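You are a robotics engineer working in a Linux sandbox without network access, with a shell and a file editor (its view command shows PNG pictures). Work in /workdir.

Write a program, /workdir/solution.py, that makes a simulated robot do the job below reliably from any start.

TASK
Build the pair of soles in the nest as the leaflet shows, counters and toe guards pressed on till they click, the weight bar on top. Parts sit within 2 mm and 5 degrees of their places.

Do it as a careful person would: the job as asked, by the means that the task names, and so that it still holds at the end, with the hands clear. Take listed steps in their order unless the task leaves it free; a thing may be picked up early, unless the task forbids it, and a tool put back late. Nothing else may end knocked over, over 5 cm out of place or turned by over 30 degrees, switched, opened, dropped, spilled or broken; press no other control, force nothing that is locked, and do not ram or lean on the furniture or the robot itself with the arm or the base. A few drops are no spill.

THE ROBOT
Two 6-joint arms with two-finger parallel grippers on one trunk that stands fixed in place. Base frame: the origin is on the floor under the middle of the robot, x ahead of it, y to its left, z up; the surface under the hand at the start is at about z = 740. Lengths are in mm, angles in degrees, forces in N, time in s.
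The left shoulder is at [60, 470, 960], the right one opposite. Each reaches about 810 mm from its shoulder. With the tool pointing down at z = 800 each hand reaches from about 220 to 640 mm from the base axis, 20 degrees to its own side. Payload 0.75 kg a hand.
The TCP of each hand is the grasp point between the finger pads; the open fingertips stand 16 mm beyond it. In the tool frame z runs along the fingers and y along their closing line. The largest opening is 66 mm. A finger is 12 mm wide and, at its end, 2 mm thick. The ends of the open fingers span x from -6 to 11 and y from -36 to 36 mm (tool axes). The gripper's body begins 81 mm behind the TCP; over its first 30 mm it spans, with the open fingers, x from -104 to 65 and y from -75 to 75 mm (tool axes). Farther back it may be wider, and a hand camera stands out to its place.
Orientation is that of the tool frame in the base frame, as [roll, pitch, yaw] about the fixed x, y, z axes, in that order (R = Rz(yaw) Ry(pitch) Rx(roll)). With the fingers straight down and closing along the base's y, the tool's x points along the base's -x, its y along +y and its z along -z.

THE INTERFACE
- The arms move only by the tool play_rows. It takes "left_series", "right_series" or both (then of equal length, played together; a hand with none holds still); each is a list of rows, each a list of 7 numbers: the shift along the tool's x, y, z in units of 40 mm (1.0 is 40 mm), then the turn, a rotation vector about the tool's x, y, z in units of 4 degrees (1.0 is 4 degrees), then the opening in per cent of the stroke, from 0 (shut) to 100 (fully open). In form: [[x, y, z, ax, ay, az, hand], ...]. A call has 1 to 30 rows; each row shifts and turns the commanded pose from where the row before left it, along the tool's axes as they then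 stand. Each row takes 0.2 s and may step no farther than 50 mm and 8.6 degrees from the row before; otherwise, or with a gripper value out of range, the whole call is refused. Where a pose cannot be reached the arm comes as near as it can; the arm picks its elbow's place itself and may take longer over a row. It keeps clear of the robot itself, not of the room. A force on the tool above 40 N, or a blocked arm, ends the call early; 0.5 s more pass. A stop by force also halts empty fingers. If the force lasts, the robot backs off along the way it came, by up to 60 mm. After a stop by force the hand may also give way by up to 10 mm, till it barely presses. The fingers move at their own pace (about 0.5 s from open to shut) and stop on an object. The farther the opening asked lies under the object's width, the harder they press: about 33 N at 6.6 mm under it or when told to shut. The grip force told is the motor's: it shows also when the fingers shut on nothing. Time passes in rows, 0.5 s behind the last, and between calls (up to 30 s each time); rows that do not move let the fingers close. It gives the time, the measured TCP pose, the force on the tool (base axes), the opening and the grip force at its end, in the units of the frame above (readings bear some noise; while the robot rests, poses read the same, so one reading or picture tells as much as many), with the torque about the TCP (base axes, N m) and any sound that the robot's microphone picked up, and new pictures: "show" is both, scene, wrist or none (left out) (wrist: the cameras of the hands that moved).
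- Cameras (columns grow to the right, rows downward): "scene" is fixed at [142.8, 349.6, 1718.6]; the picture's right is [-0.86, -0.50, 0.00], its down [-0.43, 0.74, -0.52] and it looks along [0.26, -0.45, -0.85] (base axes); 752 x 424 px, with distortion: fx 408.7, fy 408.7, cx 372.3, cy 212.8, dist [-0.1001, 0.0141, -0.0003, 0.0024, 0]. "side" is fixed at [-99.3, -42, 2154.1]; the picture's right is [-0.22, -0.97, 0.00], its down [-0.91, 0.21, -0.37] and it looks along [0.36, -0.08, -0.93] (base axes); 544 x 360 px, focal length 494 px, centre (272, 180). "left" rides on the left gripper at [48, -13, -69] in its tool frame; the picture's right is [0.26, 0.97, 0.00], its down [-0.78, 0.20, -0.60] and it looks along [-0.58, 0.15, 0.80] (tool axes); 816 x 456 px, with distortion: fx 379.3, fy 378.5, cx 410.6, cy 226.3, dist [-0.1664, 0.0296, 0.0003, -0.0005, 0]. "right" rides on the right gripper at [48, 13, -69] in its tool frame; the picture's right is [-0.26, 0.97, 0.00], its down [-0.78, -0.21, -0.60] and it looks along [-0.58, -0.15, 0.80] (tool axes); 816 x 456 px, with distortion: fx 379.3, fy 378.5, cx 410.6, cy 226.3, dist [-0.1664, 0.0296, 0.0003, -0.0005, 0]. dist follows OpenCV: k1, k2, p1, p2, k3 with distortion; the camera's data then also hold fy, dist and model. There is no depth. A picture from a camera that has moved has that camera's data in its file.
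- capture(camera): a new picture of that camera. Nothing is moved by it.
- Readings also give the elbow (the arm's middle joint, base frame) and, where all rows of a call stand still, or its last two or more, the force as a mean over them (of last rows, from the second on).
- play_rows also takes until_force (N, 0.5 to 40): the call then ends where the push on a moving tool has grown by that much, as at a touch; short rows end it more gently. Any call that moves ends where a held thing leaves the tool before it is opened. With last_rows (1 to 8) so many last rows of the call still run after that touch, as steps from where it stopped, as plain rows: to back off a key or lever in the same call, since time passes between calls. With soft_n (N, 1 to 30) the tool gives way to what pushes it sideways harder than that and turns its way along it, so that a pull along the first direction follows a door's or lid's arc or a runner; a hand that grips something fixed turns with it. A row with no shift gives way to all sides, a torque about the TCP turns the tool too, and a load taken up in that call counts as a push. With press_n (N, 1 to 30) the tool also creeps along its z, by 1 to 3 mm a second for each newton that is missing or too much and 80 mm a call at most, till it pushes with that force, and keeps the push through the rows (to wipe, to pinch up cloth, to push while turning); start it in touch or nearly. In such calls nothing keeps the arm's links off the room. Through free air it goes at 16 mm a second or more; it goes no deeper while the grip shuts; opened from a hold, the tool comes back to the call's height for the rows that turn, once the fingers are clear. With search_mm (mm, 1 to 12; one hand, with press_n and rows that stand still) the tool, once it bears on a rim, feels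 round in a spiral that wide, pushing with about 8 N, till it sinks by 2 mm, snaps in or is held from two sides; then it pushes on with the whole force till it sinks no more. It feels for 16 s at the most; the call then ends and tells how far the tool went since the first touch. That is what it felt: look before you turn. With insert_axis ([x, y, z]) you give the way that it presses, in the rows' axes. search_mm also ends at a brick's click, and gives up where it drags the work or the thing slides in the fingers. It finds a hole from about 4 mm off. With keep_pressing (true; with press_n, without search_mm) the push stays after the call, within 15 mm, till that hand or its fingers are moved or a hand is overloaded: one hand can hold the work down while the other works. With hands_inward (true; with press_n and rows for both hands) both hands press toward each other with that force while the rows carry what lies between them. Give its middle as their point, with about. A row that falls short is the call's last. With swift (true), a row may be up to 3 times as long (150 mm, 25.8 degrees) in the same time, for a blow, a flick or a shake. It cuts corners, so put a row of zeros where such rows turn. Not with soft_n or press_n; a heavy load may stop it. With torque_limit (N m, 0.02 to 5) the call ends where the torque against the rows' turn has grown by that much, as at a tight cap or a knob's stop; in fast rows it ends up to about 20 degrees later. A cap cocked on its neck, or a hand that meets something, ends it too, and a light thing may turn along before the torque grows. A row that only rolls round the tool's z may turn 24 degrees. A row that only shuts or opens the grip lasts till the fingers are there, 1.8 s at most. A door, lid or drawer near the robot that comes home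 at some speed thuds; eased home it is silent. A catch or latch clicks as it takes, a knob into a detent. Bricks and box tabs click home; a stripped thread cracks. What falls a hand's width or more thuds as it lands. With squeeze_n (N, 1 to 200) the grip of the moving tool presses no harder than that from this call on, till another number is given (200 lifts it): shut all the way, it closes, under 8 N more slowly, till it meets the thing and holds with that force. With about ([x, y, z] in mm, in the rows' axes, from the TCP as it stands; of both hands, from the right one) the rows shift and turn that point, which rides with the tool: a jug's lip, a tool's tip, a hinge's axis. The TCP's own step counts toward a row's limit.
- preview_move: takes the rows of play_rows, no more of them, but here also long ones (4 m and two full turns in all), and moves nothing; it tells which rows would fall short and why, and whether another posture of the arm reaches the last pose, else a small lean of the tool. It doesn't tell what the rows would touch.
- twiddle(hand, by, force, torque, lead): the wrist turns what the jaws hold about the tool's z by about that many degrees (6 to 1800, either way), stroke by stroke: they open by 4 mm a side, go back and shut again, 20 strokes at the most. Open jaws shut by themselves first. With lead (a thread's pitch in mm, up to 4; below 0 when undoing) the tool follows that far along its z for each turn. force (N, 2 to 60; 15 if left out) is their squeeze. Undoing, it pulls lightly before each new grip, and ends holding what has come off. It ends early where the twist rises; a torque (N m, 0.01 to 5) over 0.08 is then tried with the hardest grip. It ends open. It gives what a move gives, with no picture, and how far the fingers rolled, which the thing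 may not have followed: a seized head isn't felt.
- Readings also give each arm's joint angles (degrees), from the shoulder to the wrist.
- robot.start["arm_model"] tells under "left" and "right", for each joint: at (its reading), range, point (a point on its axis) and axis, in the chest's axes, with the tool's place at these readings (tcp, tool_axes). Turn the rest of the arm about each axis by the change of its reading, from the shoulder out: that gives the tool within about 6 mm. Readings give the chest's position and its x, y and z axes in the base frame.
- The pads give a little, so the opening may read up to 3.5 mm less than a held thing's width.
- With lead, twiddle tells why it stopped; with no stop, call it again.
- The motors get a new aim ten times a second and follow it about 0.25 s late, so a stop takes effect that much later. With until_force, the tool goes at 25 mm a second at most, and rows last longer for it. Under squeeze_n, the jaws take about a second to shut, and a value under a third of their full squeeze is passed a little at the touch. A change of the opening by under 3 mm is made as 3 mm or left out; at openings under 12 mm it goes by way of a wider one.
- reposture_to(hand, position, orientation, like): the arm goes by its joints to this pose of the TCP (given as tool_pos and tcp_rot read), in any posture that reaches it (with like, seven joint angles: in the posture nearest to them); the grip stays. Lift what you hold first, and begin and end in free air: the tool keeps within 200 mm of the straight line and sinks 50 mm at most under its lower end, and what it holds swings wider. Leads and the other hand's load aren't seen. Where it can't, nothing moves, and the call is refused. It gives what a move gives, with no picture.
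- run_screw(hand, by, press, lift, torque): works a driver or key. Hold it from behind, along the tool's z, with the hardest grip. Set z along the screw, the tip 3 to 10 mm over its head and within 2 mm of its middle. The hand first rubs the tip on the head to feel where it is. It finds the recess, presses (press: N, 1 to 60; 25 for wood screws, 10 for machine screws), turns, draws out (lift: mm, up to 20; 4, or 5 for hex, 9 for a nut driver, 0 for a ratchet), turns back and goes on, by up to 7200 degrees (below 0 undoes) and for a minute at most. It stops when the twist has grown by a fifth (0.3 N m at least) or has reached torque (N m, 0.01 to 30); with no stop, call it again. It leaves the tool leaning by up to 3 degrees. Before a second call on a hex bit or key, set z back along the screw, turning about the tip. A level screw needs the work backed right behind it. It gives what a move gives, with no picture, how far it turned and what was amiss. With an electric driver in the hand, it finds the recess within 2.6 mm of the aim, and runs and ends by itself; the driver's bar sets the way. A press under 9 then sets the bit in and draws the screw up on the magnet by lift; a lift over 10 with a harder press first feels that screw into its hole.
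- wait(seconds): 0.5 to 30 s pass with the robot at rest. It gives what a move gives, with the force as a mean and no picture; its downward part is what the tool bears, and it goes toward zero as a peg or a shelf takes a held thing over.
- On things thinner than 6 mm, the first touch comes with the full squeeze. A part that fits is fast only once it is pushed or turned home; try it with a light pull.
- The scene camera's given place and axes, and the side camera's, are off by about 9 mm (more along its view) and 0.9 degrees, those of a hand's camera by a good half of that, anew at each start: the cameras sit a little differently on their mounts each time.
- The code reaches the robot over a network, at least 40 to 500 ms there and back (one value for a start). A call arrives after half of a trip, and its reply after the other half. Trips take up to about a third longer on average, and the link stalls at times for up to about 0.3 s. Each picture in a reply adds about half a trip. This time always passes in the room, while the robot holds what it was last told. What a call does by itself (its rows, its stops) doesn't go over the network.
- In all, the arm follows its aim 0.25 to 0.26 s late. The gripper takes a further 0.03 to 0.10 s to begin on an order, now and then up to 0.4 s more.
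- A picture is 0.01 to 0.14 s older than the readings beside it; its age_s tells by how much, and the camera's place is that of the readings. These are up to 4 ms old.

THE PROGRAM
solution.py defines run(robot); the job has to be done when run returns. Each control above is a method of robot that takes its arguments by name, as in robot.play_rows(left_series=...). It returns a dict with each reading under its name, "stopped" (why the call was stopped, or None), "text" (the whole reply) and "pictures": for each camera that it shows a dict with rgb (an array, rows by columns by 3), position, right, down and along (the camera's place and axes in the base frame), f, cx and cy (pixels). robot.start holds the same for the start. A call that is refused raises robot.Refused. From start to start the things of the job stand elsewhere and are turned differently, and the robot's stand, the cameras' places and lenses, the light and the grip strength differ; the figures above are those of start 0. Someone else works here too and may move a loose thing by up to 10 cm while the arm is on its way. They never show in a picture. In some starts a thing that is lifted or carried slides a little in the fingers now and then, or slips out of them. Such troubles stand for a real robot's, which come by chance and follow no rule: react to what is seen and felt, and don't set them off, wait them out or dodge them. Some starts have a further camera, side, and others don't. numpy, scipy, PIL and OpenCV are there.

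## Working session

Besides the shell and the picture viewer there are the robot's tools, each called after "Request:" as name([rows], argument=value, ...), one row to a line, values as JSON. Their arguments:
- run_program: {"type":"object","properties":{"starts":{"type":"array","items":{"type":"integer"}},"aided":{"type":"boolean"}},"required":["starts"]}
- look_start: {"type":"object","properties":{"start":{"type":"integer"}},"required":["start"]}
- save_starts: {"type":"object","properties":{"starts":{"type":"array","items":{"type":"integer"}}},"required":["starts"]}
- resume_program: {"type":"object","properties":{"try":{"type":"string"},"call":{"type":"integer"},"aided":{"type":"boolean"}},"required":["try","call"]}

Start 0 reads:
time_s: 0.0
left_tool_pos: [352.2, 38.7, 971.2]
left_tcp_rot: [179.3, -0.4, -180.0]
left_force: [0.4, 0.3, -0.5]
left_wrist_torque: [-0.05, 0.0, 0.02]
left_width: 66.0
left_grasp_force: 0.1
left_joint angles: [55.9, 35.8, 0.0, 53.7, 0.0, 91.4, 55.8]
left_elbow: [184.9, 285.0, 1168.0]
right_tool_pos: [350.9, -396.9, 1055.9]
right_tcp_rot: [-179.8, -0.4, -179.9]
right_force: [-0.5, 0.4, -1.5]
right_wrist_torque: [0.03, 0.04, 0.0]
right_width: 66.0
right_grasp_force: 0.1
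right_joint angles: [14.2, -10.9, 0.0, 102.9, -0.1, 88.5, 14.1]
right_elbow: [62.1, -470.0, 1266.0]
chest position: [0.1, 0.1, 960.0]
chest axes: [[1.0, 0.0, 0.0], [0.0, 1.0, 0.0], [0.0, 0.0, 1.0]]
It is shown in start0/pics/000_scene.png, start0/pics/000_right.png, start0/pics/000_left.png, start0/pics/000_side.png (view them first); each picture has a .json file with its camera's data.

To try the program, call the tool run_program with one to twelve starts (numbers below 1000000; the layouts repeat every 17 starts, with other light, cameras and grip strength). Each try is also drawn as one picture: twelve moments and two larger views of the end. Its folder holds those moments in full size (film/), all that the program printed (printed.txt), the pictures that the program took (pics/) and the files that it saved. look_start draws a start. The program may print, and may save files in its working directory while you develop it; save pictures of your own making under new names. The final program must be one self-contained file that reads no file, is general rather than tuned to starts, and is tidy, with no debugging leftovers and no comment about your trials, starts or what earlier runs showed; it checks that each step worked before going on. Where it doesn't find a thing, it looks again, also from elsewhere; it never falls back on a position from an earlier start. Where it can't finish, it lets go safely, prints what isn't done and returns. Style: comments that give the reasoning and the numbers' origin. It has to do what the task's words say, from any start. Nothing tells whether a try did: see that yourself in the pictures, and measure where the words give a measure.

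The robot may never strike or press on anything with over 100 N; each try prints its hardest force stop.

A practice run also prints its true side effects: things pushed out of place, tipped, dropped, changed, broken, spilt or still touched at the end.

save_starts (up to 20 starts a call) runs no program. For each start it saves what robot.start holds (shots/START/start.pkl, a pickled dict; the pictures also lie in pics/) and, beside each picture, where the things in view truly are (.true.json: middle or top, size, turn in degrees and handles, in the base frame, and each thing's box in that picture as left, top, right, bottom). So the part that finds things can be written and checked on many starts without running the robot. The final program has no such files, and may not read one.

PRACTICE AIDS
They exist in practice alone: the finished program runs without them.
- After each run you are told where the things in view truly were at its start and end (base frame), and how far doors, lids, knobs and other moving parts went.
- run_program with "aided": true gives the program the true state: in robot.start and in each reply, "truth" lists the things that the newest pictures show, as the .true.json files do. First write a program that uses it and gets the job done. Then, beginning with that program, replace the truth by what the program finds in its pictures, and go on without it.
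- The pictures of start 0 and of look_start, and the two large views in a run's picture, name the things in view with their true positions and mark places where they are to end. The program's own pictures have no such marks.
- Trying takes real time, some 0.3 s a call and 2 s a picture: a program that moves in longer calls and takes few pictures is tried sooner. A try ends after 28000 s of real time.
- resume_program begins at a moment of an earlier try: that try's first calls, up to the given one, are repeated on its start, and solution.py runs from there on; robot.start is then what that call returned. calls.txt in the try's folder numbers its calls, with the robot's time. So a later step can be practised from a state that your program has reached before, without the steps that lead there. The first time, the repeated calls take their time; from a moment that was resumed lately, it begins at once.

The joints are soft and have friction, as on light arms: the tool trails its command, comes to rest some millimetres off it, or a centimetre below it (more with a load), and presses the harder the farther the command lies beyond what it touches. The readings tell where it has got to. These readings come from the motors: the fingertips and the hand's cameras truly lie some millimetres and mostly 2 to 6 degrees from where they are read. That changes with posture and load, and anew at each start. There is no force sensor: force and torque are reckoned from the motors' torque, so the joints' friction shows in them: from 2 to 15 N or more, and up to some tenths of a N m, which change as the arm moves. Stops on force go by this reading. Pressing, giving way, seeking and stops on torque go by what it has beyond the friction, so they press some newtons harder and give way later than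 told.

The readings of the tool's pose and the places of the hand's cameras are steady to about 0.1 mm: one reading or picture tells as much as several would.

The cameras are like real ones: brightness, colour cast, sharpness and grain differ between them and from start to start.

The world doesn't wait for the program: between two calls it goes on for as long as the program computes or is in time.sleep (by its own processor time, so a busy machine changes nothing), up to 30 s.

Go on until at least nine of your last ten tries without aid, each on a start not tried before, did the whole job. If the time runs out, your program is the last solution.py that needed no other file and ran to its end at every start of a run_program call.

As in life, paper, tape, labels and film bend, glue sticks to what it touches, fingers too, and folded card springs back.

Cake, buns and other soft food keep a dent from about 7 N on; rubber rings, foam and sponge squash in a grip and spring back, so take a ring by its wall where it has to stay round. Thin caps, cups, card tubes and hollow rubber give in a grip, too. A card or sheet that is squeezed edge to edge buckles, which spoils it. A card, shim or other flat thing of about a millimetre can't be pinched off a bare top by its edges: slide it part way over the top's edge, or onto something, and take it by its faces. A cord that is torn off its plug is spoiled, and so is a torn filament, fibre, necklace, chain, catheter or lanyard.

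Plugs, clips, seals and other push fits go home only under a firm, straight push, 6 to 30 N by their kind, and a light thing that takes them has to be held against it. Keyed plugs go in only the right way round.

```bash
cd /workdir; ls -laR . | head -100; nproc; free -g; python3 -c "import cv2, numpy, scipy; print(cv2.__version__, numpy.__version__, scipy.__version__)"; pip list 2>/dev/null
```

```text
.:
total 16
drwxr-xr-x  4 agent agent 4096 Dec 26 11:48 .
drwxr-xr-x 22 root  root  4096 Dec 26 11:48 ..
drwxr-xr-x  2 agent agent 4096 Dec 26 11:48 pics
drwxr-xr-x  3 agent agent 4096 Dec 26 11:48 start0

./pics:
total 8
drwxr-xr-x 2 agent agent 4096 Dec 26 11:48 .
drwxr-xr-x 4 agent agent 4096 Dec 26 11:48 ..

./start0:
total 12
drwxr-xr-x 3 agent agent 4096 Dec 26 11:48 .
drwxr-xr-x 4 agent agent 4096 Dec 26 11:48 ..
drwxr-xr-x 2 agent agent 4096 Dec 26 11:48 pics

./start0/pics:
total 1652
drwxr-xr-x 2 agent agent   4096 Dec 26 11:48 .
drwxr-xr-x 3 agent agent   4096 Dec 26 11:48 ..
-rw-r--r-- 1 agent agent    271 Jan  1  1970 000_left.json
-rw-r--r-- 1 agent agent 480062 Jan  1  1970 000_left.png
-rw-r--r-- 1 agent agent    276 Jan  1  1970 000_right.json
-rw-r--r-- 1 agent agent 431329 Jan  1  1970 000_right.png
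-rw-r--r-- 1 agent agent    276 Jan  1  1970 000_scene.json
-rw-r--r-- 1 agent agent 435460 Jan  1  1970 000_scene.png
-rw-r--r-- 1 agent agent    196 Jan  1  1970 000_side.json
-rw-r--r-- 1 agent agent 309495 Jan  1  1970 000_side.png
2
               total        used        free      shared  buff/cache   available
Mem:               3           0           3           0           0           3
Swap:              0           0           0
4.12.0 2.3.5 1.16.1
```

View /workdir/start0/pics/000_scene.png

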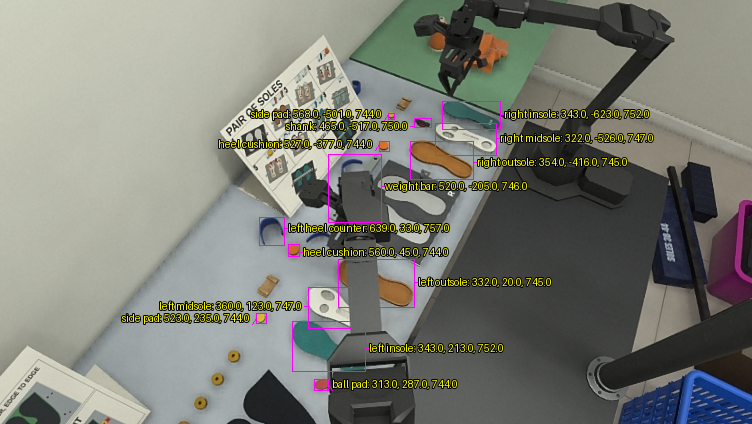

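View /workdir/start0/pics/000_right.png

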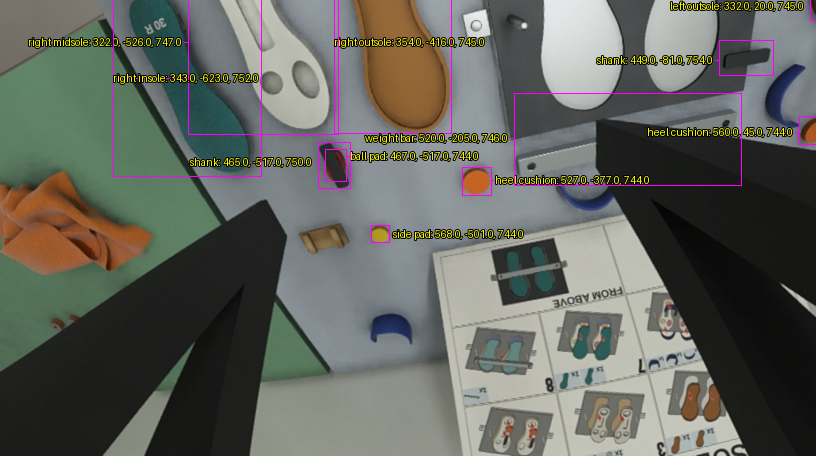

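View /workdir/start0/pics/000_left.png

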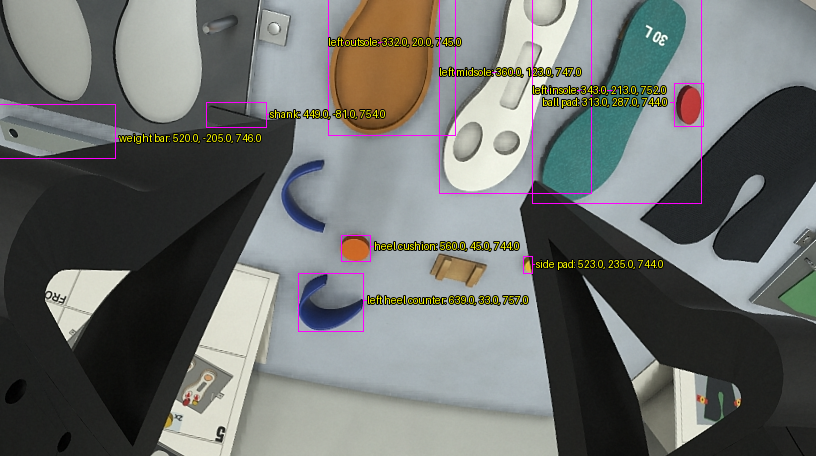

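View /workdir/start0/pics/000_side.png

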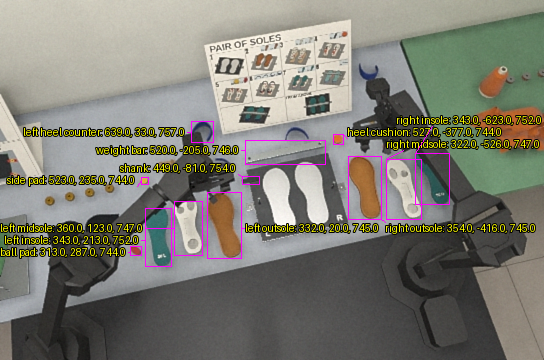

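Request:
save_starts(starts=[0,1,2,3,4,5,6,7,8,9,10,11,12,13,14,15,16])

```text
shots/0: start.pkl, pics/000_scene.true.json, pics/000_right.true.json, pics/000_left.true.json, pics/000_side.true.json
shots/1: start.pkl, pics/000_scene.true.json, pics/000_right.true.json, pics/000_left.true.json, pics/000_side.true.json
shots/2: start.pkl, pics/000_scene.true.json, pics/000_right.true.json, pics/000_left.true.json, pics/000_side.true.json
shots/3: start.pkl, pics/000_scene.true.json, pics/000_right.true.json, pics/000_left.true.json, pics/000_side.true.json
shots/4: start.pkl, pics/000_scene.true.json, pics/000_right.true.json, pics/000_left.true.json, pics/000_side.true.json
shots/5: start.pkl, pics/000_scene.true.json, pics/000_right.true.json, pics/000_left.true.json, pics/000_side.true.json
shots/6: start.pkl, pics/000_scene.true.json, pics/000_right.true.json, pics/000_left.true.json, pics/000_side.true.json
shots/7: start.pkl, pics/000_scene.true.json, pics/000_right.true.json, pics/000_left.true.json, pics/000_side.true.json
shots/8: start.pkl, pics/000_scene.true.json, pics/000_right.true.json, pics/000_left.true.json, pics/000_side.true.json
shots/9: start.pkl, pics/000_scene.true.json, pics/000_right.true.json, pics/000_left.true.json, pics/000_side.true.json
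shots/10: start.pkl, pics/000_scene.true.json, pics/000_right.true.json, pics/000_left.true.json, pics/000_side.true.json
shots/11: start.pkl, pics/000_scene.true.json, pics/000_right.true.json, pics/000_left.true.json, pics/000_side.true.json
shots/12: start.pkl, pics/000_scene.true.json, pics/000_right.true.json, pics/000_left.true.json, pics/000_side.true.json
shots/13: start.pkl, pics/000_scene.true.json, pics/000_right.true.json, pics/000_left.true.json, pics/000_side.true.json
shots/14: start.pkl, pics/000_scene.true.json, pics/000_right.true.json, pics/000_left.true.json, pics/000_side.true.json
shots/15: start.pkl, pics/000_scene.true.json, pics/000_right.true.json, pics/000_left.true.json, pics/000_side.true.json
shots/16: start.pkl, pics/000_scene.true.json, pics/000_right.true.json, pics/000_left.true.json, pics/000_side.true.json
```

```bash
cd /workdir; cat start0/pics/*.json; ls -R shots | head -30; python3 --version; python3 -c "import matplotlib" ; python3 -c "import torch"; python3 -c "import sklearn"; python3 -c "import numba"; which gcc g++
```

```text
{"position": [304.8, 25.3, 1040.3], "right": [-0.256, 0.9666, 0.0141], "down": [0.7797, 0.1979, 0.594], "along": [0.5714, 0.1631, -0.8043], "f": 379.3, "cx": 410.6, "cy": 226.3, "fy": 378.5, "dist": [-0.1664, 0.0296, 0.0003, -0.0005, 0], "model": "radial", "age_s": 0.02}{"position": [302.8, -383.4, 1125.2], "right": [0.2545, 0.967, -0.006], "down": [0.7802, -0.2017, 0.5921], "along": [0.5714, -0.1554, -0.8059], "f": 379.3, "cx": 410.6, "cy": 226.3, "fy": 378.5, "dist": [-0.1664, 0.0296, 0.0003, -0.0005, 0], "model": "radial", "age_s": 0.033}{"position": [142.8, 349.6, 1718.6], "right": [-0.8639, -0.5036, 0.0], "down": [-0.4292, 0.7363, -0.5231], "along": [0.2634, -0.4519, -0.8523], "f": 408.7, "cx": 372.3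, "cy": 212.8, "fy": 408.7, "dist": [-0.1001, 0.0141, -0.0003, 0.0024, 0], "model": "radial", "age_s": 0.048}{"position": [-99.3, -42.0, 2154.1], "right": [-0.2236, -0.9747, 0.0], "down": [-0.906, 0.2079, -0.3687], "along": [0.3593, -0.0824, -0.9296], "f": 494.5, "cx": 272.0, "cy": 180.0, "age_s": 0.045}shots:
0
1
10
11
12
13
14
15
16
2
3
4
5
6
7
8
9

shots/0:
pics
start.pkl

shots/0/pics:
000_left.json
000_left.png
000_left.true.json
000_right.json
000_right.png
000_right.true.json
Python 3.13.15Traceback (most recent call last):
  File "<string>", line 1, in <module>
    import matplotlib
ModuleNotFoundError: No module named 'matplotlib'
Traceback (most recent call last):
  File "<string>", line 1, in <module>
    import torch
ModuleNotFoundError: No module named 'torch'
Traceback (most recent call last):
  File "<string>", line 1, in <module>
    import sklearn
ModuleNotFoundError: No module named 'sklearn'
Traceback (most recent call last):
  File "<string>", line 1, in <module>
    import numba
ModuleNotFoundError: No module named 'numba'
which: no gcc in (/usr/local/sbin:/usr/local/bin:/usr/sbin:/usr/bin:/sbin:/bin)
which: no g++ in (/usr/local/sbin:/usr/local/bin:/usr/sbin:/usr/bin:/sbin:/bin)
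```

```bash
cd /workdir; python3 -c "
import json,pickle
for c in ['scene','side']:
    d=json.load(open(f'shots/0/pics/000_{c}.true.json'))
    print(type(d))
    for t in (d if isinstance(d,list) else d.items()): print(t)
s=pickle.load(open('shots/0/start.pkl','rb'))
for k,v in s.items():
    if k=='pictures':
        for c,p in v.items(): print(c,{a:(b if a!='rgb' else b.shape) for a,b in p.items()})
    else: print(k,':',v)
"
```

```text
<class 'dict'>
('time_s', 0.0)
('things', [{'name': 'left outsole', 'centre': [332.0, 20.0, 745.0], 'size': [78.0, 201.0, 10.0], 'yaw': -86.0, 'tilt': 0, 'foot_top_z': [740.0, 750.0], 'box': [338, 259, 414, 307]}, {'name': 'left midsole', 'centre': [360.0, 123.0, 747.0], 'size': [68.0, 191.0, 14.0], 'yaw': -88.0, 'tilt': 0, 'foot_top_z': [740.0, 754.0], 'box': [308, 287, 351, 328]}, {'name': 'heel cushion', 'centre': [560.0, 45.0, 744.0], 'size': [30.0, 30.0, 8.0], 'yaw': -98.0, 'tilt': 0, 'foot_top_z': [740.0, 748.0], 'box': [288, 244, 299, 256]}, {'name': 'ball pad', 'centre': [313.0, 287.0, 744.0], 'size': [21.0, 36.0, 8.0], 'yaw': -50.0, 'tilt': 0, 'foot_top_z': [740.0, 748.0], 'box': [314, 379, 328, 390]}, {'name': 'side pad', 'centre': [523.0, 235.0, 744.0], 'size': [21.0, 21.0, 8.0], 'yaw': -115.0, 'tilt': 0, 'foot_top_z': [740.0, 748.0], 'box': [256, 313, 266, 323]}, {'name': 'shank', 'centre': [449.0, -81.0, 754.0], 'size': [14.0, 52.0, 4.0], 'yaw': -1.0, 'tilt': 0, 'foot_top_z': [752.0, 756.0]}, {'name': 'left insole', 'centre': [343.0, 213.0, 752.0], 'size': [68.0, 191.0, 4.0], 'yaw': -90.0, 'tilt': 0, 'foot_top_z': [750.0, 754.0], 'box': [292, 321, 365, 371]}, {'name': 'right outsole', 'centre': [354.0, -416.0, 745.0], 'size': [78.0, 201.0, 10.0], 'yaw': -93.0, 'tilt': 0, 'foot_top_z': [740.0, 750.0], 'box': [410, 141,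 473, 179]}, {'name': 'right midsole', 'centre': [322.0, -526.0, 747.0], 'size': [68.0, 191.0, 14.0], 'yaw': -87.0, 'tilt': 0, 'foot_top_z': [740.0, 754.0], 'box': [435, 123, 496, 155]}, {'name': 'heel cushion', 'centre': [527.0, -377.0, 744.0], 'size': [30.0, 30.0, 8.0], 'yaw': -45.0, 'tilt': 0, 'foot_top_z': [740.0, 748.0], 'box': [379, 141, 389, 151]}, {'name': 'ball pad', 'centre': [467.0, -517.0, 744.0], 'size': [21.0, 36.0, 8.0], 'yaw': -107.0, 'tilt': 0, 'foot_top_z': [740.0, 748.0]}, {'name': 'side pad', 'centre': [568.0, -501.0, 744.0], 'size': [21.0, 21.0, 8.0], 'yaw': -72.0, 'tilt': 0, 'foot_top_z': [740.0, 748.0], 'box': [388, 113, 394, 119]}, {'name': 'shank', 'centre': [465.0, -517.0, 750.0], 'size': [14.0, 52.0, 4.0], 'yaw': 91.0, 'tilt': 0, 'foot_top_z': [748.0, 752.0], 'box': [414, 118, 431, 127]}, {'name': 'right insole', 'centre': [343.0, -623.0, 752.0], 'size': [68.0, 191.0, 4.0], 'yaw': -90.0, 'tilt': 0, 'foot_top_z': [750.0, 754.0], 'box': [442, 101, 500, 129]}, {'name': 'weight bar', 'centre': [520.0, -205.0, 746.0], 'size': [250.0, 22.0, 12.0], 'yaw': -90.0, 'tilt': 0, 'foot_top_z': [740.0, 752.0], 'box': [328, 154, 381, 222]}, {'name': 'left heel counter', 'centre': [639.0, 33.0, 757.0], 'size': [59.0, 62.0, 34.0], 'yaw': 40.0, 'tilt': 0, 'foot_top_z': [740.0, 774.0], 'box': [259, 217, 284, 245]}])
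<class 'dict'>
('time_s', 0.0)
('things', [{'name': 'left outsole', 'centre': [332.0, 20.0, 745.0], 'size': [78.0, 201.0, 10.0], 'yaw': -86.0, 'tilt': 0, 'foot_top_z': [740.0, 750.0], 'box': [207, 192, 241, 258]}, {'name': 'left midsole', 'centre': [360.0, 123.0, 747.0], 'size': [68.0, 191.0, 14.0], 'yaw': -88.0, 'tilt': 0, 'foot_top_z': [740.0, 754.0], 'box': [174, 201, 202, 255]}, {'name': 'heel cushion', 'centre': [560.0, 45.0, 744.0], 'size': [30.0, 30.0, 8.0], 'yaw': -98.0, 'tilt': 0, 'foot_top_z': [740.0, 748.0]}, {'name': 'ball pad', 'centre': [313.0, 287.0, 744.0], 'size': [21.0, 36.0, 8.0], 'yaw': -50.0, 'tilt': 0, 'foot_top_z': [740.0, 748.0], 'box': [130, 246, 141, 255]}, {'name': 'side pad', 'centre': [523.0, 235.0, 744.0], 'size': [21.0, 21.0, 8.0], 'yaw': -115.0, 'tilt': 0, 'foot_top_z': [740.0, 748.0], 'box': [141, 177, 148, 184]}, {'name': 'shank', 'centre': [449.0, -81.0, 754.0], 'size': [14.0, 52.0, 4.0], 'yaw': -1.0, 'tilt': 0, 'foot_top_z': [752.0, 756.0], 'box': [242, 176, 259, 184]}, {'name': 'left insole', 'centre': [343.0, 213.0, 752.0], 'size': [68.0, 191.0, 4.0], 'yaw': -90.0, 'tilt': 0, 'foot_top_z': [750.0, 754.0], 'box': [145, 208, 171, 266]}, {'name': 'right outsole', 'centre': [354.0, -416.0, 745.0], 'size': [78.0, 201.0, 10.0], 'yaw': -93.0, 'tilt': 0, 'foot_top_z': [740.0, 750.0], 'box': [348, 156, 381, 219]}, {'name': 'right midsole', 'centre': [322.0, -526.0, 747.0], 'size': [68.0, 191.0, 14.0], 'yaw': -87.0, 'tilt': 0, 'foot_top_z': [740.0, 754.0], 'box': [386, 159, 421, 219]}, {'name': 'heel cushion', 'centre': [527.0, -377.0, 744.0], 'size': [30.0, 30.0, 8.0], 'yaw': -45.0, 'tilt': 0, 'foot_top_z': [740.0, 748.0], 'box': [333, 134, 343, 144]}, {'name': 'ball pad', 'centre': [467.0, -517.0, 744.0], 'size': [21.0, 36.0, 8.0], 'yaw': -107.0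, 'tilt': 0, 'foot_top_z': [740.0, 748.0]}, {'name': 'side pad', 'centre': [568.0, -501.0, 744.0], 'size': [21.0, 21.0, 8.0], 'yaw': -72.0, 'tilt': 0, 'foot_top_z': [740.0, 748.0]}, {'name': 'shank', 'centre': [465.0, -517.0, 750.0], 'size': [14.0, 52.0, 4.0], 'yaw': 91.0, 'tilt': 0, 'foot_top_z': [748.0, 752.0]}, {'name': 'right insole', 'centre': [343.0, -623.0, 752.0], 'size': [68.0, 191.0, 4.0], 'yaw': -90.0, 'tilt': 0, 'foot_top_z': [750.0, 754.0], 'box': [415, 153, 449, 204]}, {'name': 'weight bar', 'centre': [520.0, -205.0, 746.0], 'size': [250.0, 22.0, 12.0], 'yaw': -90.0, 'tilt': 0, 'foot_top_z': [740.0, 752.0], 'box': [245, 140, 325, 164]}, {'name': 'left heel counter', 'centre': [639.0, 33.0, 757.0], 'size': [59.0, 62.0, 34.0], 'yaw': 40.0, 'tilt': 0, 'foot_top_z': [740.0, 774.0], 'box': [191, 121, 213, 142]}])
stopped : None
text : time_s: 0.0
left_tool_pos: [352.2, 38.7, 971.2]
left_tcp_rot: [179.3, -0.4, -180.0]
left_force: [0.4, 0.3, -0.5]
left_wrist_torque: [-0.05, 0.0, 0.02]
left_width: 66.0
left_grasp_force: 0.1
left_joint angles: [55.9, 35.8, 0.0, 53.7, 0.0, 91.4, 55.8]
left_elbow: [184.9, 285.0, 1168.0]
right_tool_pos: [350.9, -396.9, 1055.9]
right_tcp_rot: [-179.8, -0.4, -179.9]
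right_force: [-0.5, 0.4, -1.5]
right_wrist_torque: [0.03, 0.04, 0.0]
right_width: 66.0
right_grasp_force: 0.1
right_joint angles: [14.2, -10.9, 0.0, 102.9, -0.1, 88.5, 14.1]
right_elbow: [62.1, -470.0, 1266.0]
chest position: [0.1, 0.1, 960.0]
chest axes: [[1.0, 0.0, 0.0], [0.0, 1.0, 0.0], [0.0, 0.0, 1.0]]
time_s : 0.0
left_tool_pos : [352.2, 38.7, 971.2]
left_tcp_rot : [179.3, -0.4, -180.0]
left_force : [0.4, 0.3, -0.5]
left_wrist_torque : [-0.05, 0.0, 0.02]
left_width : 66.0
left_grasp_force : 0.1
left_joint angles : [55.9, 35.8, 0.0, 53.7, 0.0, 91.4, 55.8]
left_elbow : [184.9, 285.0, 1168.0]
right_tool_pos : [350.9, -396.9, 1055.9]
right_tcp_rot : [-179.8, -0.4, -179.9]
right_force : [-0.5, 0.4, -1.5]
right_wrist_torque : [0.03, 0.04, 0.0]
right_width : 66.0
right_grasp_force : 0.1
right_joint angles : [14.2, -10.9, 0.0, 102.9, -0.1, 88.5, 14.1]
right_elbow : [62.1, -470.0, 1266.0]
chest position : [0.1, 0.1, 960.0]
chest axes : [[1.0, 0.0, 0.0], [0.0, 1.0, 0.0], [0.0, 0.0, 1.0]]
scene {'position': array([ 142.8,  349.6, 1718.6]), 'right': array([-0.8639, -0.5036,  0.    ]), 'down': array([-0.4292,  0.7363, -0.5231]), 'along': array([ 0.2634, -0.4519, -0.8523]), 'f': 408.7, 'cx': 372.3, 'cy': 212.8, 'fy': 408.7, 'dist': array([-0.1001,  0.0141, -0.0003,  0.0024,  0.    ]), 'model': 'radial', 'age_s': 0.048, 'rgb': (424, 752, 3)}
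right {'position': array([ 302.8, -383.4, 1125.2]), 'right': array([ 0.2545,  0.967 , -0.006 ]), 'down': array([ 0.7802, -0.2017,  0.5921]), 'along': array([ 0.5714, -0.1554, -0.8059]), 'f': 379.3, 'cx': 410.6, 'cy': 226.3, 'fy': 378.5, 'dist': array([-0.1664,  0.0296,  0.0003, -0.0005,  0.    ]), 'model': 'radial', 'age_s': 0.033, 'rgb': (456, 816, 3)}
left {'position': array([ 304.8,   25.3, 1040.3]), 'right': array([-0.256 ,  0.9666,  0.0141]), 'down': array([0.7797, 0.1979, 0.594 ]), 'along': array([ 0.5714,  0.1631, -0.8043]), 'f': 379.3, 'cx': 410.6, 'cy': 226.3, 'fy': 378.5, 'dist': array([-0.1664,  0.0296,  0.0003, -0.0005,  0.    ]), 'model': 'radial', 'age_s': 0.02, 'rgb': (456, 816, 3)}
side {'position': array([ -99.3,  -42. , 2154.1]), 'right': array([-0.2236, -0.9747,  0.    ]), 'down': array([-0.906 ,  0.2079, -0.3687]), 'along': array([ 0.3593, -0.0824, -0.9296]), 'f': 494.5, 'cx': 272.0, 'cy': 180.0, 'age_s': 0.045, 'rgb': (360, 544, 3)}
arm_model : {'left': {'at': [55.91, 35.83, 0.0, 53.68, -0.05, 91.36, 55.85], 'range': [[-175.0, 175.0], [-104.0, 70.0], [0.0, 0.0], [2.0, 178.0], [-175.0, 175.0], [-105.0, 126.0], [-175.0, 175.0]], 'point': [[60.0, 470.0, -48.0], [60.0, 470.0, 0.0], [60.0, 470.0, 0.0], [185.5, 284.6, 208.4], [297.6, 119.0, 210.1], [353.6, 36.2, 211.0], [352.8, 37.5, 106.2]], 'axis': [[0.0, 0.0, -1.0], [0.8282, 0.5605, 0.0], [0.0, 0.0, 0.0], [0.8282, 0.5605, 0.0], [-0.5605, 0.8281, -0.0086], [0.8282, 0.5605, 0.0008], [0.0078, -0.013, 0.9999]], 'slides': [False, False, False, False, False, False, False], 'tcp': [352.1, 38.7, 11.2], 'tool_axes': [[-1.0, 0.0002, 0.007], [0.0003, 0.9999, 0.0129], [-0.007, 0.013, -0.9999]]}, 'right': {'at': [14.18, -10.91, 0.0, 102.88, -0.11, 88.52, 14.05], 'range': [[-175.0, 175.0], [-104.0, 70.0], [0.0, 0.0],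 [2.0, 178.0], [-175.0, 175.0], [-105.0, 126.0], [-175.0, 175.0]], 'point': [[60.0, -470.0, -48.1], [60.0, -470.0, 0.0], [60.0, -470.0, 0.0], [61.7, -469.6, 305.8], [255.5, -420.6, 298.9], [352.4, -396.2, 295.5], [351.5, -396.6, 190.7]], 'axis': [[0.0, 0.0, 1.0], [-0.2449, 0.9695, 0.0], [0.0, 0.0, 0.0], [-0.2449, 0.9695, 0.0], [0.969, 0.2448, -0.0345], [-0.245, 0.9695, -0.0018], [-0.008, -0.0039, -1.0]], 'slides': [False, False, False, False, False, False, False], 'tcp': [350.8, -396.9, 95.8], 'tool_axes': [[-1.0, -0.0014, 0.0072], [-0.0014, 1.0, -0.0039], [-0.0072, -0.0039, -1.0]]}}
```

```bash
cd /workdir; mkdir -p tmp; python3 -c "
import cv2,numpy as np
im=cv2.imread('shots/0/pics/000_side.png')
cv2.imwrite('tmp/a.png',cv2.resize(im[0:290,100:480],None,fx=3.5,fy=3.5,interpolation=cv2.INTER_CUBIC))
ims=[cv2.imread(f'shots/{i}/pics/000_scene.png') for i in range(1,7)]
print([i.shape for i in ims])
ims=[cv2.resize(i,(752,424)) for i in ims]
cv2.imwrite('tmp/b.png',np.vstack([np.hstack(ims[i:i+2]) for i in (0,2,4)]))
"
python3 -c "
import pickle,numpy as np
for i in range(17):
    s=pickle.load(open(f'/workdir/shots/{i}/start.pkl','rb'))
    print(i,s['left_tool_pos'],s['right_tool_pos'],[(c,p['rgb'].shape[:2],round(p['f'])) for c,p in s['pictures'].items()],s['pictures']['scene']['position'],s['chest position'], s['arm_model']['left']['point'][1])
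"
```

```text
[(424, 752, 3), (424, 752, 3), (424, 752, 3), (424, 752, 3), (424, 752, 3), (424, 752, 3)]
0 [352.2, 38.7, 971.2] [350.9, -396.9, 1055.9] [('scene', (424, 752), 409), ('right', (456, 816), 379), ('left', (456, 816), 379), ('side', (360, 544), 494)] [ 142.8  349.6 1718.6] [0.1, 0.1, 960.0] [60.0, 470.0, 0.0]
1 [351.0, 43.0, 971.0] [436.6, -382.3, 1005.3] [('scene', (424, 752), 527), ('right', (456, 816), 379), ('left', (456, 816), 379), ('side', (360, 544), 427)] [-266.7 -926.  2316.9] [-0.1, -0.0, 960.0] [60.0, 470.0, 0.0]
2 [341.5, 92.3, 972.4] [343.4, -279.3, 1007.3] [('scene', (424, 752), 505), ('right', (456, 816), 379), ('left', (456, 816), 379), ('side', (360, 544), 436)] [-141.6 -702.9 1944.3] [-0.0, 0.0, 960.0] [60.0, 470.0, 0.0]
3 [287.7, 36.8, 1047.1] [415.1, -274.1, 1013.9] [('scene', (424, 752), 485), ('right', (456, 816), 379), ('left', (456, 816), 379), ('side', (360, 544), 424)] [ 365.7  709.5 1482.8] [-0.1, 0.1, 960.0] [60.0, 470.0, 0.0]
4 [379.2, 177.6, 1007.7] [280.0, -74.3, 1047.3] [('scene', (424, 752), 390), ('right', (456, 816), 379), ('left', (456, 816), 379), ('side', (360, 544), 389)] [ 613.7 -517.6 1709. ] [-0.0, 0.0, 959.8] [60.0, 470.0, 0.0]
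5 [351.7, 39.4, 1008.0] [406.6, -388.0, 1080.5] [('scene', (424, 752), 507), ('right', (456, 816), 379), ('left', (456, 816), 379), ('side', (360, 544), 448)] [ -49.9 -748.1 2016.1] [-0.1, -0.0, 959.9] [60.0, 470.0, 0.0]
6 [363.8, 206.8, 1035.3] [335.1, -115.1, 1041.9] [('scene', (424, 752), 419), ('right', (456, 816), 379), ('left', (456, 816), 379), ('side', (360, 544), 494)] [  85.4  846.7 1437.1] [-0.1, -0.0, 960.0] [60.0, 470.0, 0.0]
7 [330.8, 126.2, 1036.0] [267.7, -112.5, 1084.3] [('scene', (424, 752), 465), ('right', (456, 816), 379), ('left', (456, 816), 379), ('side', (360, 544), 375)] [ 102.4 -891.1 1455.5] [-0.0, -0.2, 960.1] [60.0, 470.0, 0.0]
8 [346.0, 74.3, 971.7] [382.4, -285.1, 1017.1] [('scene', (424, 752), 522), ('right', (456, 816), 379), ('left', (456, 816), 379), ('side', (360, 544), 447)] [ 653.3 -981.5 1875.2] [0.1, 0.2, 960.1] [60.0, 470.0, 0.0]
9 [289.2, -15.2, 970.9] [335.7, -289.6, 1053.1] [('scene', (424, 752), 433), ('right', (456, 816), 379), ('left', (456, 816), 379), ('side', (360, 544), 494)] [ 544.2  658.4 1472.9] [-0.1, -0.2, 960.0] [60.0, 470.0, 0.0]
10 [290.0, 4.1, 1036.2] [372.3, -312.1, 1007.7] [('scene', (424, 752), 509), ('right', (456, 816), 379), ('left', (456, 816), 379), ('side', (360, 544), 399)] [ -59.9 -783.7 1971.6] [0.0, 0.1, 960.0] [60.0, 470.0, 0.0]
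11 [260.4, 127.5, 1092.2] [312.8, -166.2, 1055.6] [('scene', (424, 752), 462), ('right', (456, 816), 379), ('left', (456, 816), 379), ('side', (360, 544), 494)] [ -41.6 -729.2 1993.3] [0.2, 0.0, 959.9] [60.0, 470.0, 0.0]
12 [376.6, 260.9, 1073.9] [348.7, -61.0, 971.1] [('scene', (424, 752), 527), ('right', (456, 816), 379), ('left', (456, 816), 379), ('side', (360, 544), 494)] [ -87.4  818.2 1902. ] [-0.1, -0.1, 960.1] [60.0, 470.0, 0.0]
13 [340.1, 97.6, 1003.2] [322.7, -146.3, 1064.9] [('scene', (424, 752), 423), ('right', (456, 816), 379), ('left', (456, 816), 379), ('side', (360, 544), 399)] [ 398.4 -805.7 1487.9] [0.1, 0.2, 959.9] [60.0, 470.0, 0.0]
14 [353.9, 4.2, 970.0] [281.3, -345.1, 1094.3] [('scene', (424, 752), 527), ('right', (456, 816), 379), ('left', (456, 816), 379), ('side', (360, 544), 358)] [ -190.7 -1217.8  1648.4] [0.0, 0.0, 959.9] [60.0, 470.0, 0.0]
15 [394.7, 138.5, 971.7] [348.0, -231.6, 1025.0] [('scene', (424, 752), 394), ('right', (456, 816), 379), ('left', (456, 816), 379), ('side', (360, 544), 494)] [ 644.2 -739.3 1613.7] [0.1, -0.2, 959.9] [60.0, 470.0, 0.0]
16 [398.3, 228.8, 994.0] [277.7, -84.4, 1079.7] [('scene', (424, 752), 397), ('right', (456, 816), 379), ('left', (456, 816), 379), ('side', (360, 544), 370)] [ 167.8 -653.7 1540.4] [0.1, -0.0, 959.9] [60.0, 470.0, 0.0]
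```

View /workdir/tmp/a.png

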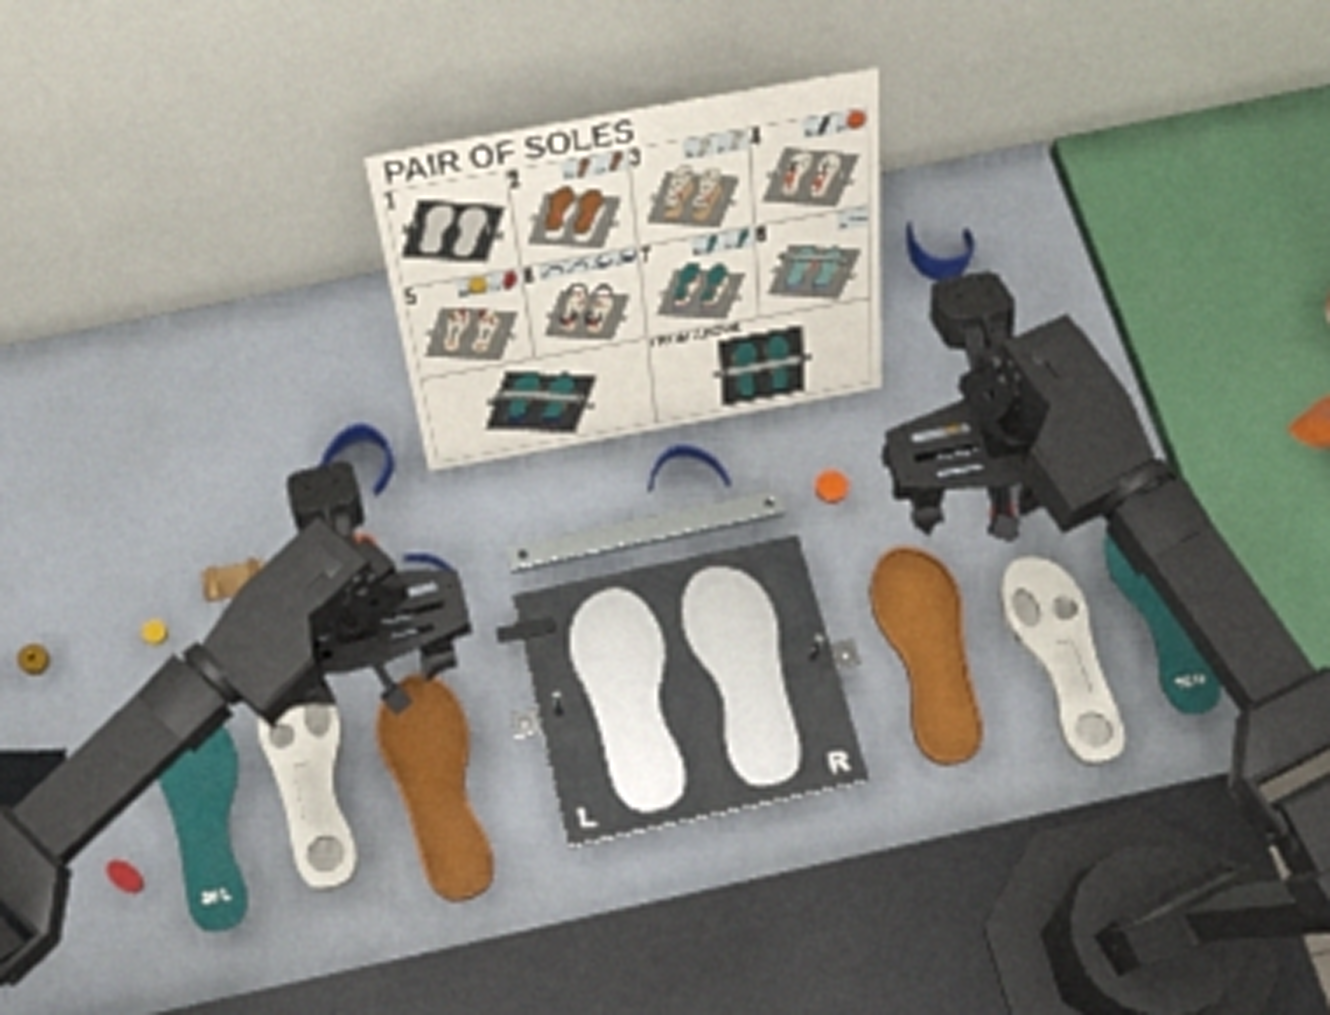

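View /workdir/tmp/b.png

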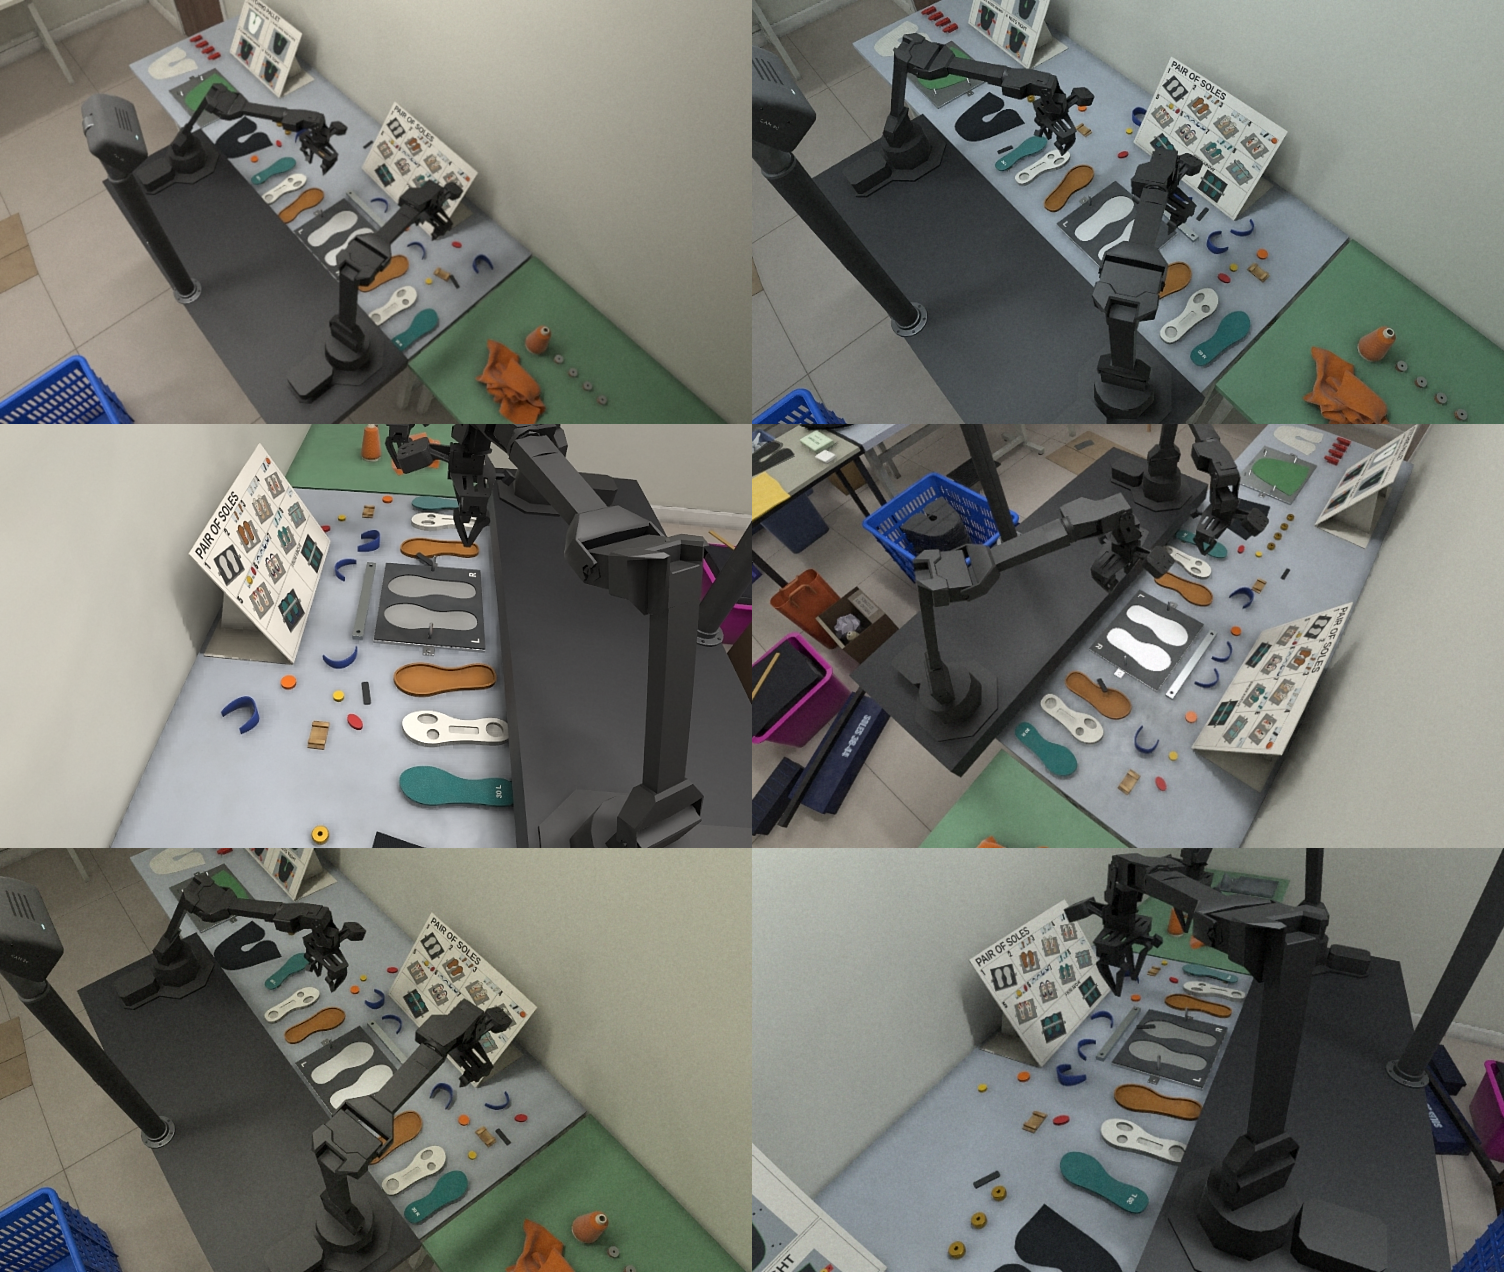

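```bash
cd /workdir; cat > tmp/tr.py <<'E'
import json,glob
def truth(i):
    out={}
    for f in sorted(glob.glob(f'/workdir/shots/{i}/pics/000_*.true.json')):
        for t in json.load(open(f))['things']:
            out[(t['name'],tuple(t['centre']))]=t
    return list(out.values())
E
python3 -c "
import sys; sys.path.insert(0,'tmp')
from tr import *
from collections import defaultdict
D=defaultdict(list)
for i in range(17):
    for t in truth(i): D[t['name']].append((i,t))
for n,L in D.items():
    print(n,set(tuple(t['size']) for i,t in L), set(k for i,t in L for k in t)-{'name','centre','size','yaw','tilt','foot_top_z','box'})
    print('  ',' '.join('%d:(%d,%d,%d|%d%s)'%(i,*t['centre'],t['yaw'],' t%d'%t['tilt'] if t['tilt'] else '') for i,t in L))
"
```

```text
left outsole {(78.0, 201.0, 10.0)} set()
   0:(332,20,745|-86) 1:(294,102,745|-85) 2:(368,104,745|-78) 3:(285,105,745|-79) 4:(313,212,745|-87) 5:(326,109,745|-94) 6:(287,205,745|-85) 7:(370,170,745|-92) 8:(322,162,745|-85) 9:(281,50,745|-85) 10:(326,53,745|-85) 11:(295,163,745|-84) 12:(335,266,745|-87) 13:(312,206,745|-91) 14:(284,22,745|-91) 15:(360,116,745|-94) 16:(374,259,745|-85)
left midsole {(68.0, 191.0, 14.0)} set()
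   0:(360,123,747|-88) 1:(289,202,747|-89) 2:(359,221,747|-95) 3:(265,224,747|-87) 4:(262,309,747|-93) 5:(308,215,747|-89) 6:(272,322,747|-91) 7:(343,265,747|-90) 8:(273,275,747|-88) 9:(265,168,747|-93) 10:(359,171,747|-88) 11:(277,270,747|-89) 12:(359,368,747|-92) 13:(274,304,747|-93) 14:(290,123,747|-94) 15:(293,215,747|-90) 16:(338,358,747|-89)
heel cushion {(30.0, 30.0, 8.0)} set()
   0:(560,45,744|-98) 0:(527,-377,744|-45) 1:(285,405,744|44) 1:(524,-215,744|38) 2:(621,342,744|2) 2:(609,-442,744|-138) 3:(587,152,744|161) 3:(460,-540,744|160) 4:(523,161,744|-32) 4:(547,-144,744|165) 5:(504,153,744|-175) 5:(490,-399,744|14) 6:(609,251,744|-177) 6:(498,-185,744|151) 7:(526,444,744|-168) 7:(606,-473,744|21) 8:(539,152,744|-48) 8:(670,-319,744|-7) 9:(696,138,744|33) 9:(575,-489,744|-135) 10:(548,-127,744|-97) 10:(430,-410,744|-120) 11:(659,229,744|-93) 11:(576,-464,744|-143) 12:(681,433,744|143) 12:(593,-110,744|133) 13:(568,429,744|113) 13:(593,-257,744|-174) 14:(561,235,744|139) 14:(510,-305,744|90) 15:(480,339,744|-153) 15:(593,-364,744|-48) 16:(585,540,744|62) 16:(553,-392,744|158)
ball pad {(21.0, 36.0, 8.0)} set()
   0:(313,287,744|-50) 0:(467,-517,744|-107) 1:(405,412,744|168) 1:(614,-384,744|32) 2:(577,89,744|71) 2:(475,-418,744|-166) 3:(446,226,744|48) 3:(616,-368,744|119) 4:(390,470,744|-174) 4:(572,-330,744|64) 5:(652,151,744|55) 5:(622,-486,744|57) 6:(457,335,744|133) 6:(426,-336,744|-119) 7:(582,76,744|92) 7:(542,-499,744|108) 8:(426,456,744|22) 8:(564,-306,744|62) 9:(451,235,744|175) 9:(620,-567,744|122) 10:(560,94,744|28) 10:(542,-334,744|103) 11:(441,214,744|122) 11:(660,-330,744|-77) 12:(568,473,744|94) 12:(500,-334,744|-16) 13:(633,297,744|149) 13:(439,-313,744|43) 14:(528,-50,744|54) 14:(594,-559,744|28) 15:(551,341,744|47) 15:(586,-519,744|43) 16:(528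,263,744|144) 16:(619,-265,744|63)
side pad {(21.0, 21.0, 8.0)} set()
   0:(523,235,744|-115) 0:(568,-501,744|-72) 1:(564,299,744|109) 1:(438,-426,744|-95) 2:(662,150,744|7) 2:(518,-414,744|105) 3:(485,173,744|102) 3:(576,-426,744|14) 4:(449,483,744|-106) 4:(561,-257,744|-76) 5:(554,177,744|-125) 5:(441,-490,744|168) 6:(676,324,744|-150) 6:(494,-438,744|113) 7:(244,459,744|-6) 7:(576,-326,744|-128) 8:(665,281,744|-5) 8:(517,-255,744|-101) 9:(425,179,744|112) 9:(427,-579,744|156) 10:(505,111,744|-91) 10:(446,-514,744|28) 11:(550,421,744|-135) 11:(553,-352,744|150) 12:(507,378,744|-159) 12:(477,-151,744|48) 13:(519,183,744|-62) 13:(563,-442,744|-55) 14:(261,324,744|68) 14:(456,-523,744|28) 15:(610,213,744|-52) 15:(621,-463,744|-105) 16:(573,313,744|68) 16:(648,-323,744|-171)
shank {(14.0, 52.0, 4.0)} set()
   0:(449,-81,754|-1) 0:(465,-517,750|91) 1:(680,178,742|97) 1:(503,-482,744|-14 t5) 2:(317,369,742|77) 2:(591,-236,742|99) 3:(435,157,742|13) 3:(341,-262,751|-131 t6) 4:(558,457,742|179) 4:(305,-204,750|-124 t22) 5:(559,405,742|171) 5:(545,-498,742|178) 6:(512,523,742|149) 6:(411,-46,753|126 t7) 7:(488,337,742|-51) 7:(291,-276,746|-111) 8:(358,63,754|-173) 8:(434,-483,742|159) 9:(603,209,742|-172) 9:(425,-364,742|-47) 10:(623,99,742|74) 10:(469,-461,742|90) 11:(636,282,742|-127) 11:(440,-202,742|-99) 12:(614,309,742|-71) 12:(350,-111,742|-133) 13:(523,279,742|-120) 13:(579,-318,742|62) 14:(436,186,742|149) 14:(350,-302,754|50) 15:(442,74,750|-149 t18) 15:(409,-191,754|66) 16:(462,187,742|-90) 16:(651,-253,742|-17)
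left insole {(68.0, 191.0, 4.0)} set()
   0:(343,213,752|-90) 1:(308,301,752|-92) 2:(343,313,752|-90) 3:(262,339,752|-90) 4:(268,410,752|-88) 5:(368,345,752|-76) 6:(308,442,752|-101) 7:(333,352,752|-88) 8:(293,363,752|-90) 9:(283,283,752|-86) 10:(321,259,752|-90) 11:(287,365,752|-91) 12:(316,492,752|-85) 13:(262,440,752|-92) 14:(293,213,752|-90) 15:(285,328,752|-82) 16:(394,448,752|-89)
right outsole {(78.0, 201.0, 10.0)} set()
   0:(354,-416,745|-93) 1:(340,-307,745|-96) 2:(332,-317,745|-99) 3:(305,-317,745|-85) 4:(308,-232,745|-88) 5:(299,-326,745|-85) 6:(313,-217,745|-91) 7:(322,-267,745|-88) 8:(307,-285,745|-89) 9:(287,-373,745|-87) 10:(294,-377,745|-90) 11:(277,-262,745|-96) 12:(343,-170,745|-90) 13:(268,-211,745|-89) 14:(310,-405,745|-84) 15:(298,-316,745|-102) 16:(363,-157,745|-83)
right midsole {(68.0, 191.0, 14.0)} set()
   0:(322,-526,747|-87) 1:(282,-419,747|-92) 2:(327,-429,747|-91) 3:(289,-436,747|-88) 4:(293,-325,747|-90) 5:(291,-436,747|-92) 6:(288,-313,747|-87) 7:(416,-385,747|-91) 8:(277,-384,747|-88) 9:(353,-478,747|-92) 10:(295,-479,747|-91) 11:(270,-380,747|-90) 12:(355,-284,747|-93) 13:(281,-313,747|-85) 14:(309,-521,747|-85) 15:(298,-428,747|-88) 16:(385,-278,747|-85)
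right insole {(68.0, 191.0, 4.0)} set()
   0:(343,-623,752|-90) 1:(280,-525,752|-89) 2:(338,-524,752|-94) 3:(293,-523,752|-90) 4:(290,-426,752|-92) 5:(293,-523,752|-90) 6:(328,-417,752|-96) 7:(343,-473,752|-90) 8:(293,-473,752|-89) 9:(298,-575,752|-88) 10:(295,-566,752|-91) 11:(311,-470,752|-88) 12:(368,-379,752|-90) 13:(288,-414,752|-91) 14:(294,-623,752|-90) 15:(276,-518,752|-90) 16:(324,-375,752|-91)
weight bar {(250.0, 22.0, 12.0)} set()
   0:(520,-205,746|-90) 1:(467,-86,746|-90) 2:(515,-159,746|-92) 3:(470,-105,746|-90) 4:(470,-5,746|-90) 5:(470,-105,746|-90) 6:(470,-5,746|-90) 7:(520,-55,746|-90) 8:(476,-37,746|-83) 9:(467,-176,746|-92) 10:(468,-141,746|-89) 11:(470,-55,746|-90) 12:(520,45,746|-90) 13:(470,-5,746|-90) 14:(465,-164,746|-90) 15:(470,-105,746|-90) 16:(520,45,746|-90)
left heel counter {(59.0, 62.0, 34.0)} set()
   0:(639,33,757|40) 1:(499,370,757|121) 2:(732,164,757|-174) 3:(654,245,757|-55) 4:(486,275,757|146) 5:(530,81,757|1) 6:(507,203,757|140) 7:(562,203,757|168) 8:(580,247,757|140) 9:(476,72,757|-135) 10:(598,176,757|116) 11:(514,197,757|-82) 12:(519,247,757|-157) 13:(430,373,757|169) 14:(482,70,757|22) 15:(533,167,757|-172) 16:(660,304,757|-141)
```

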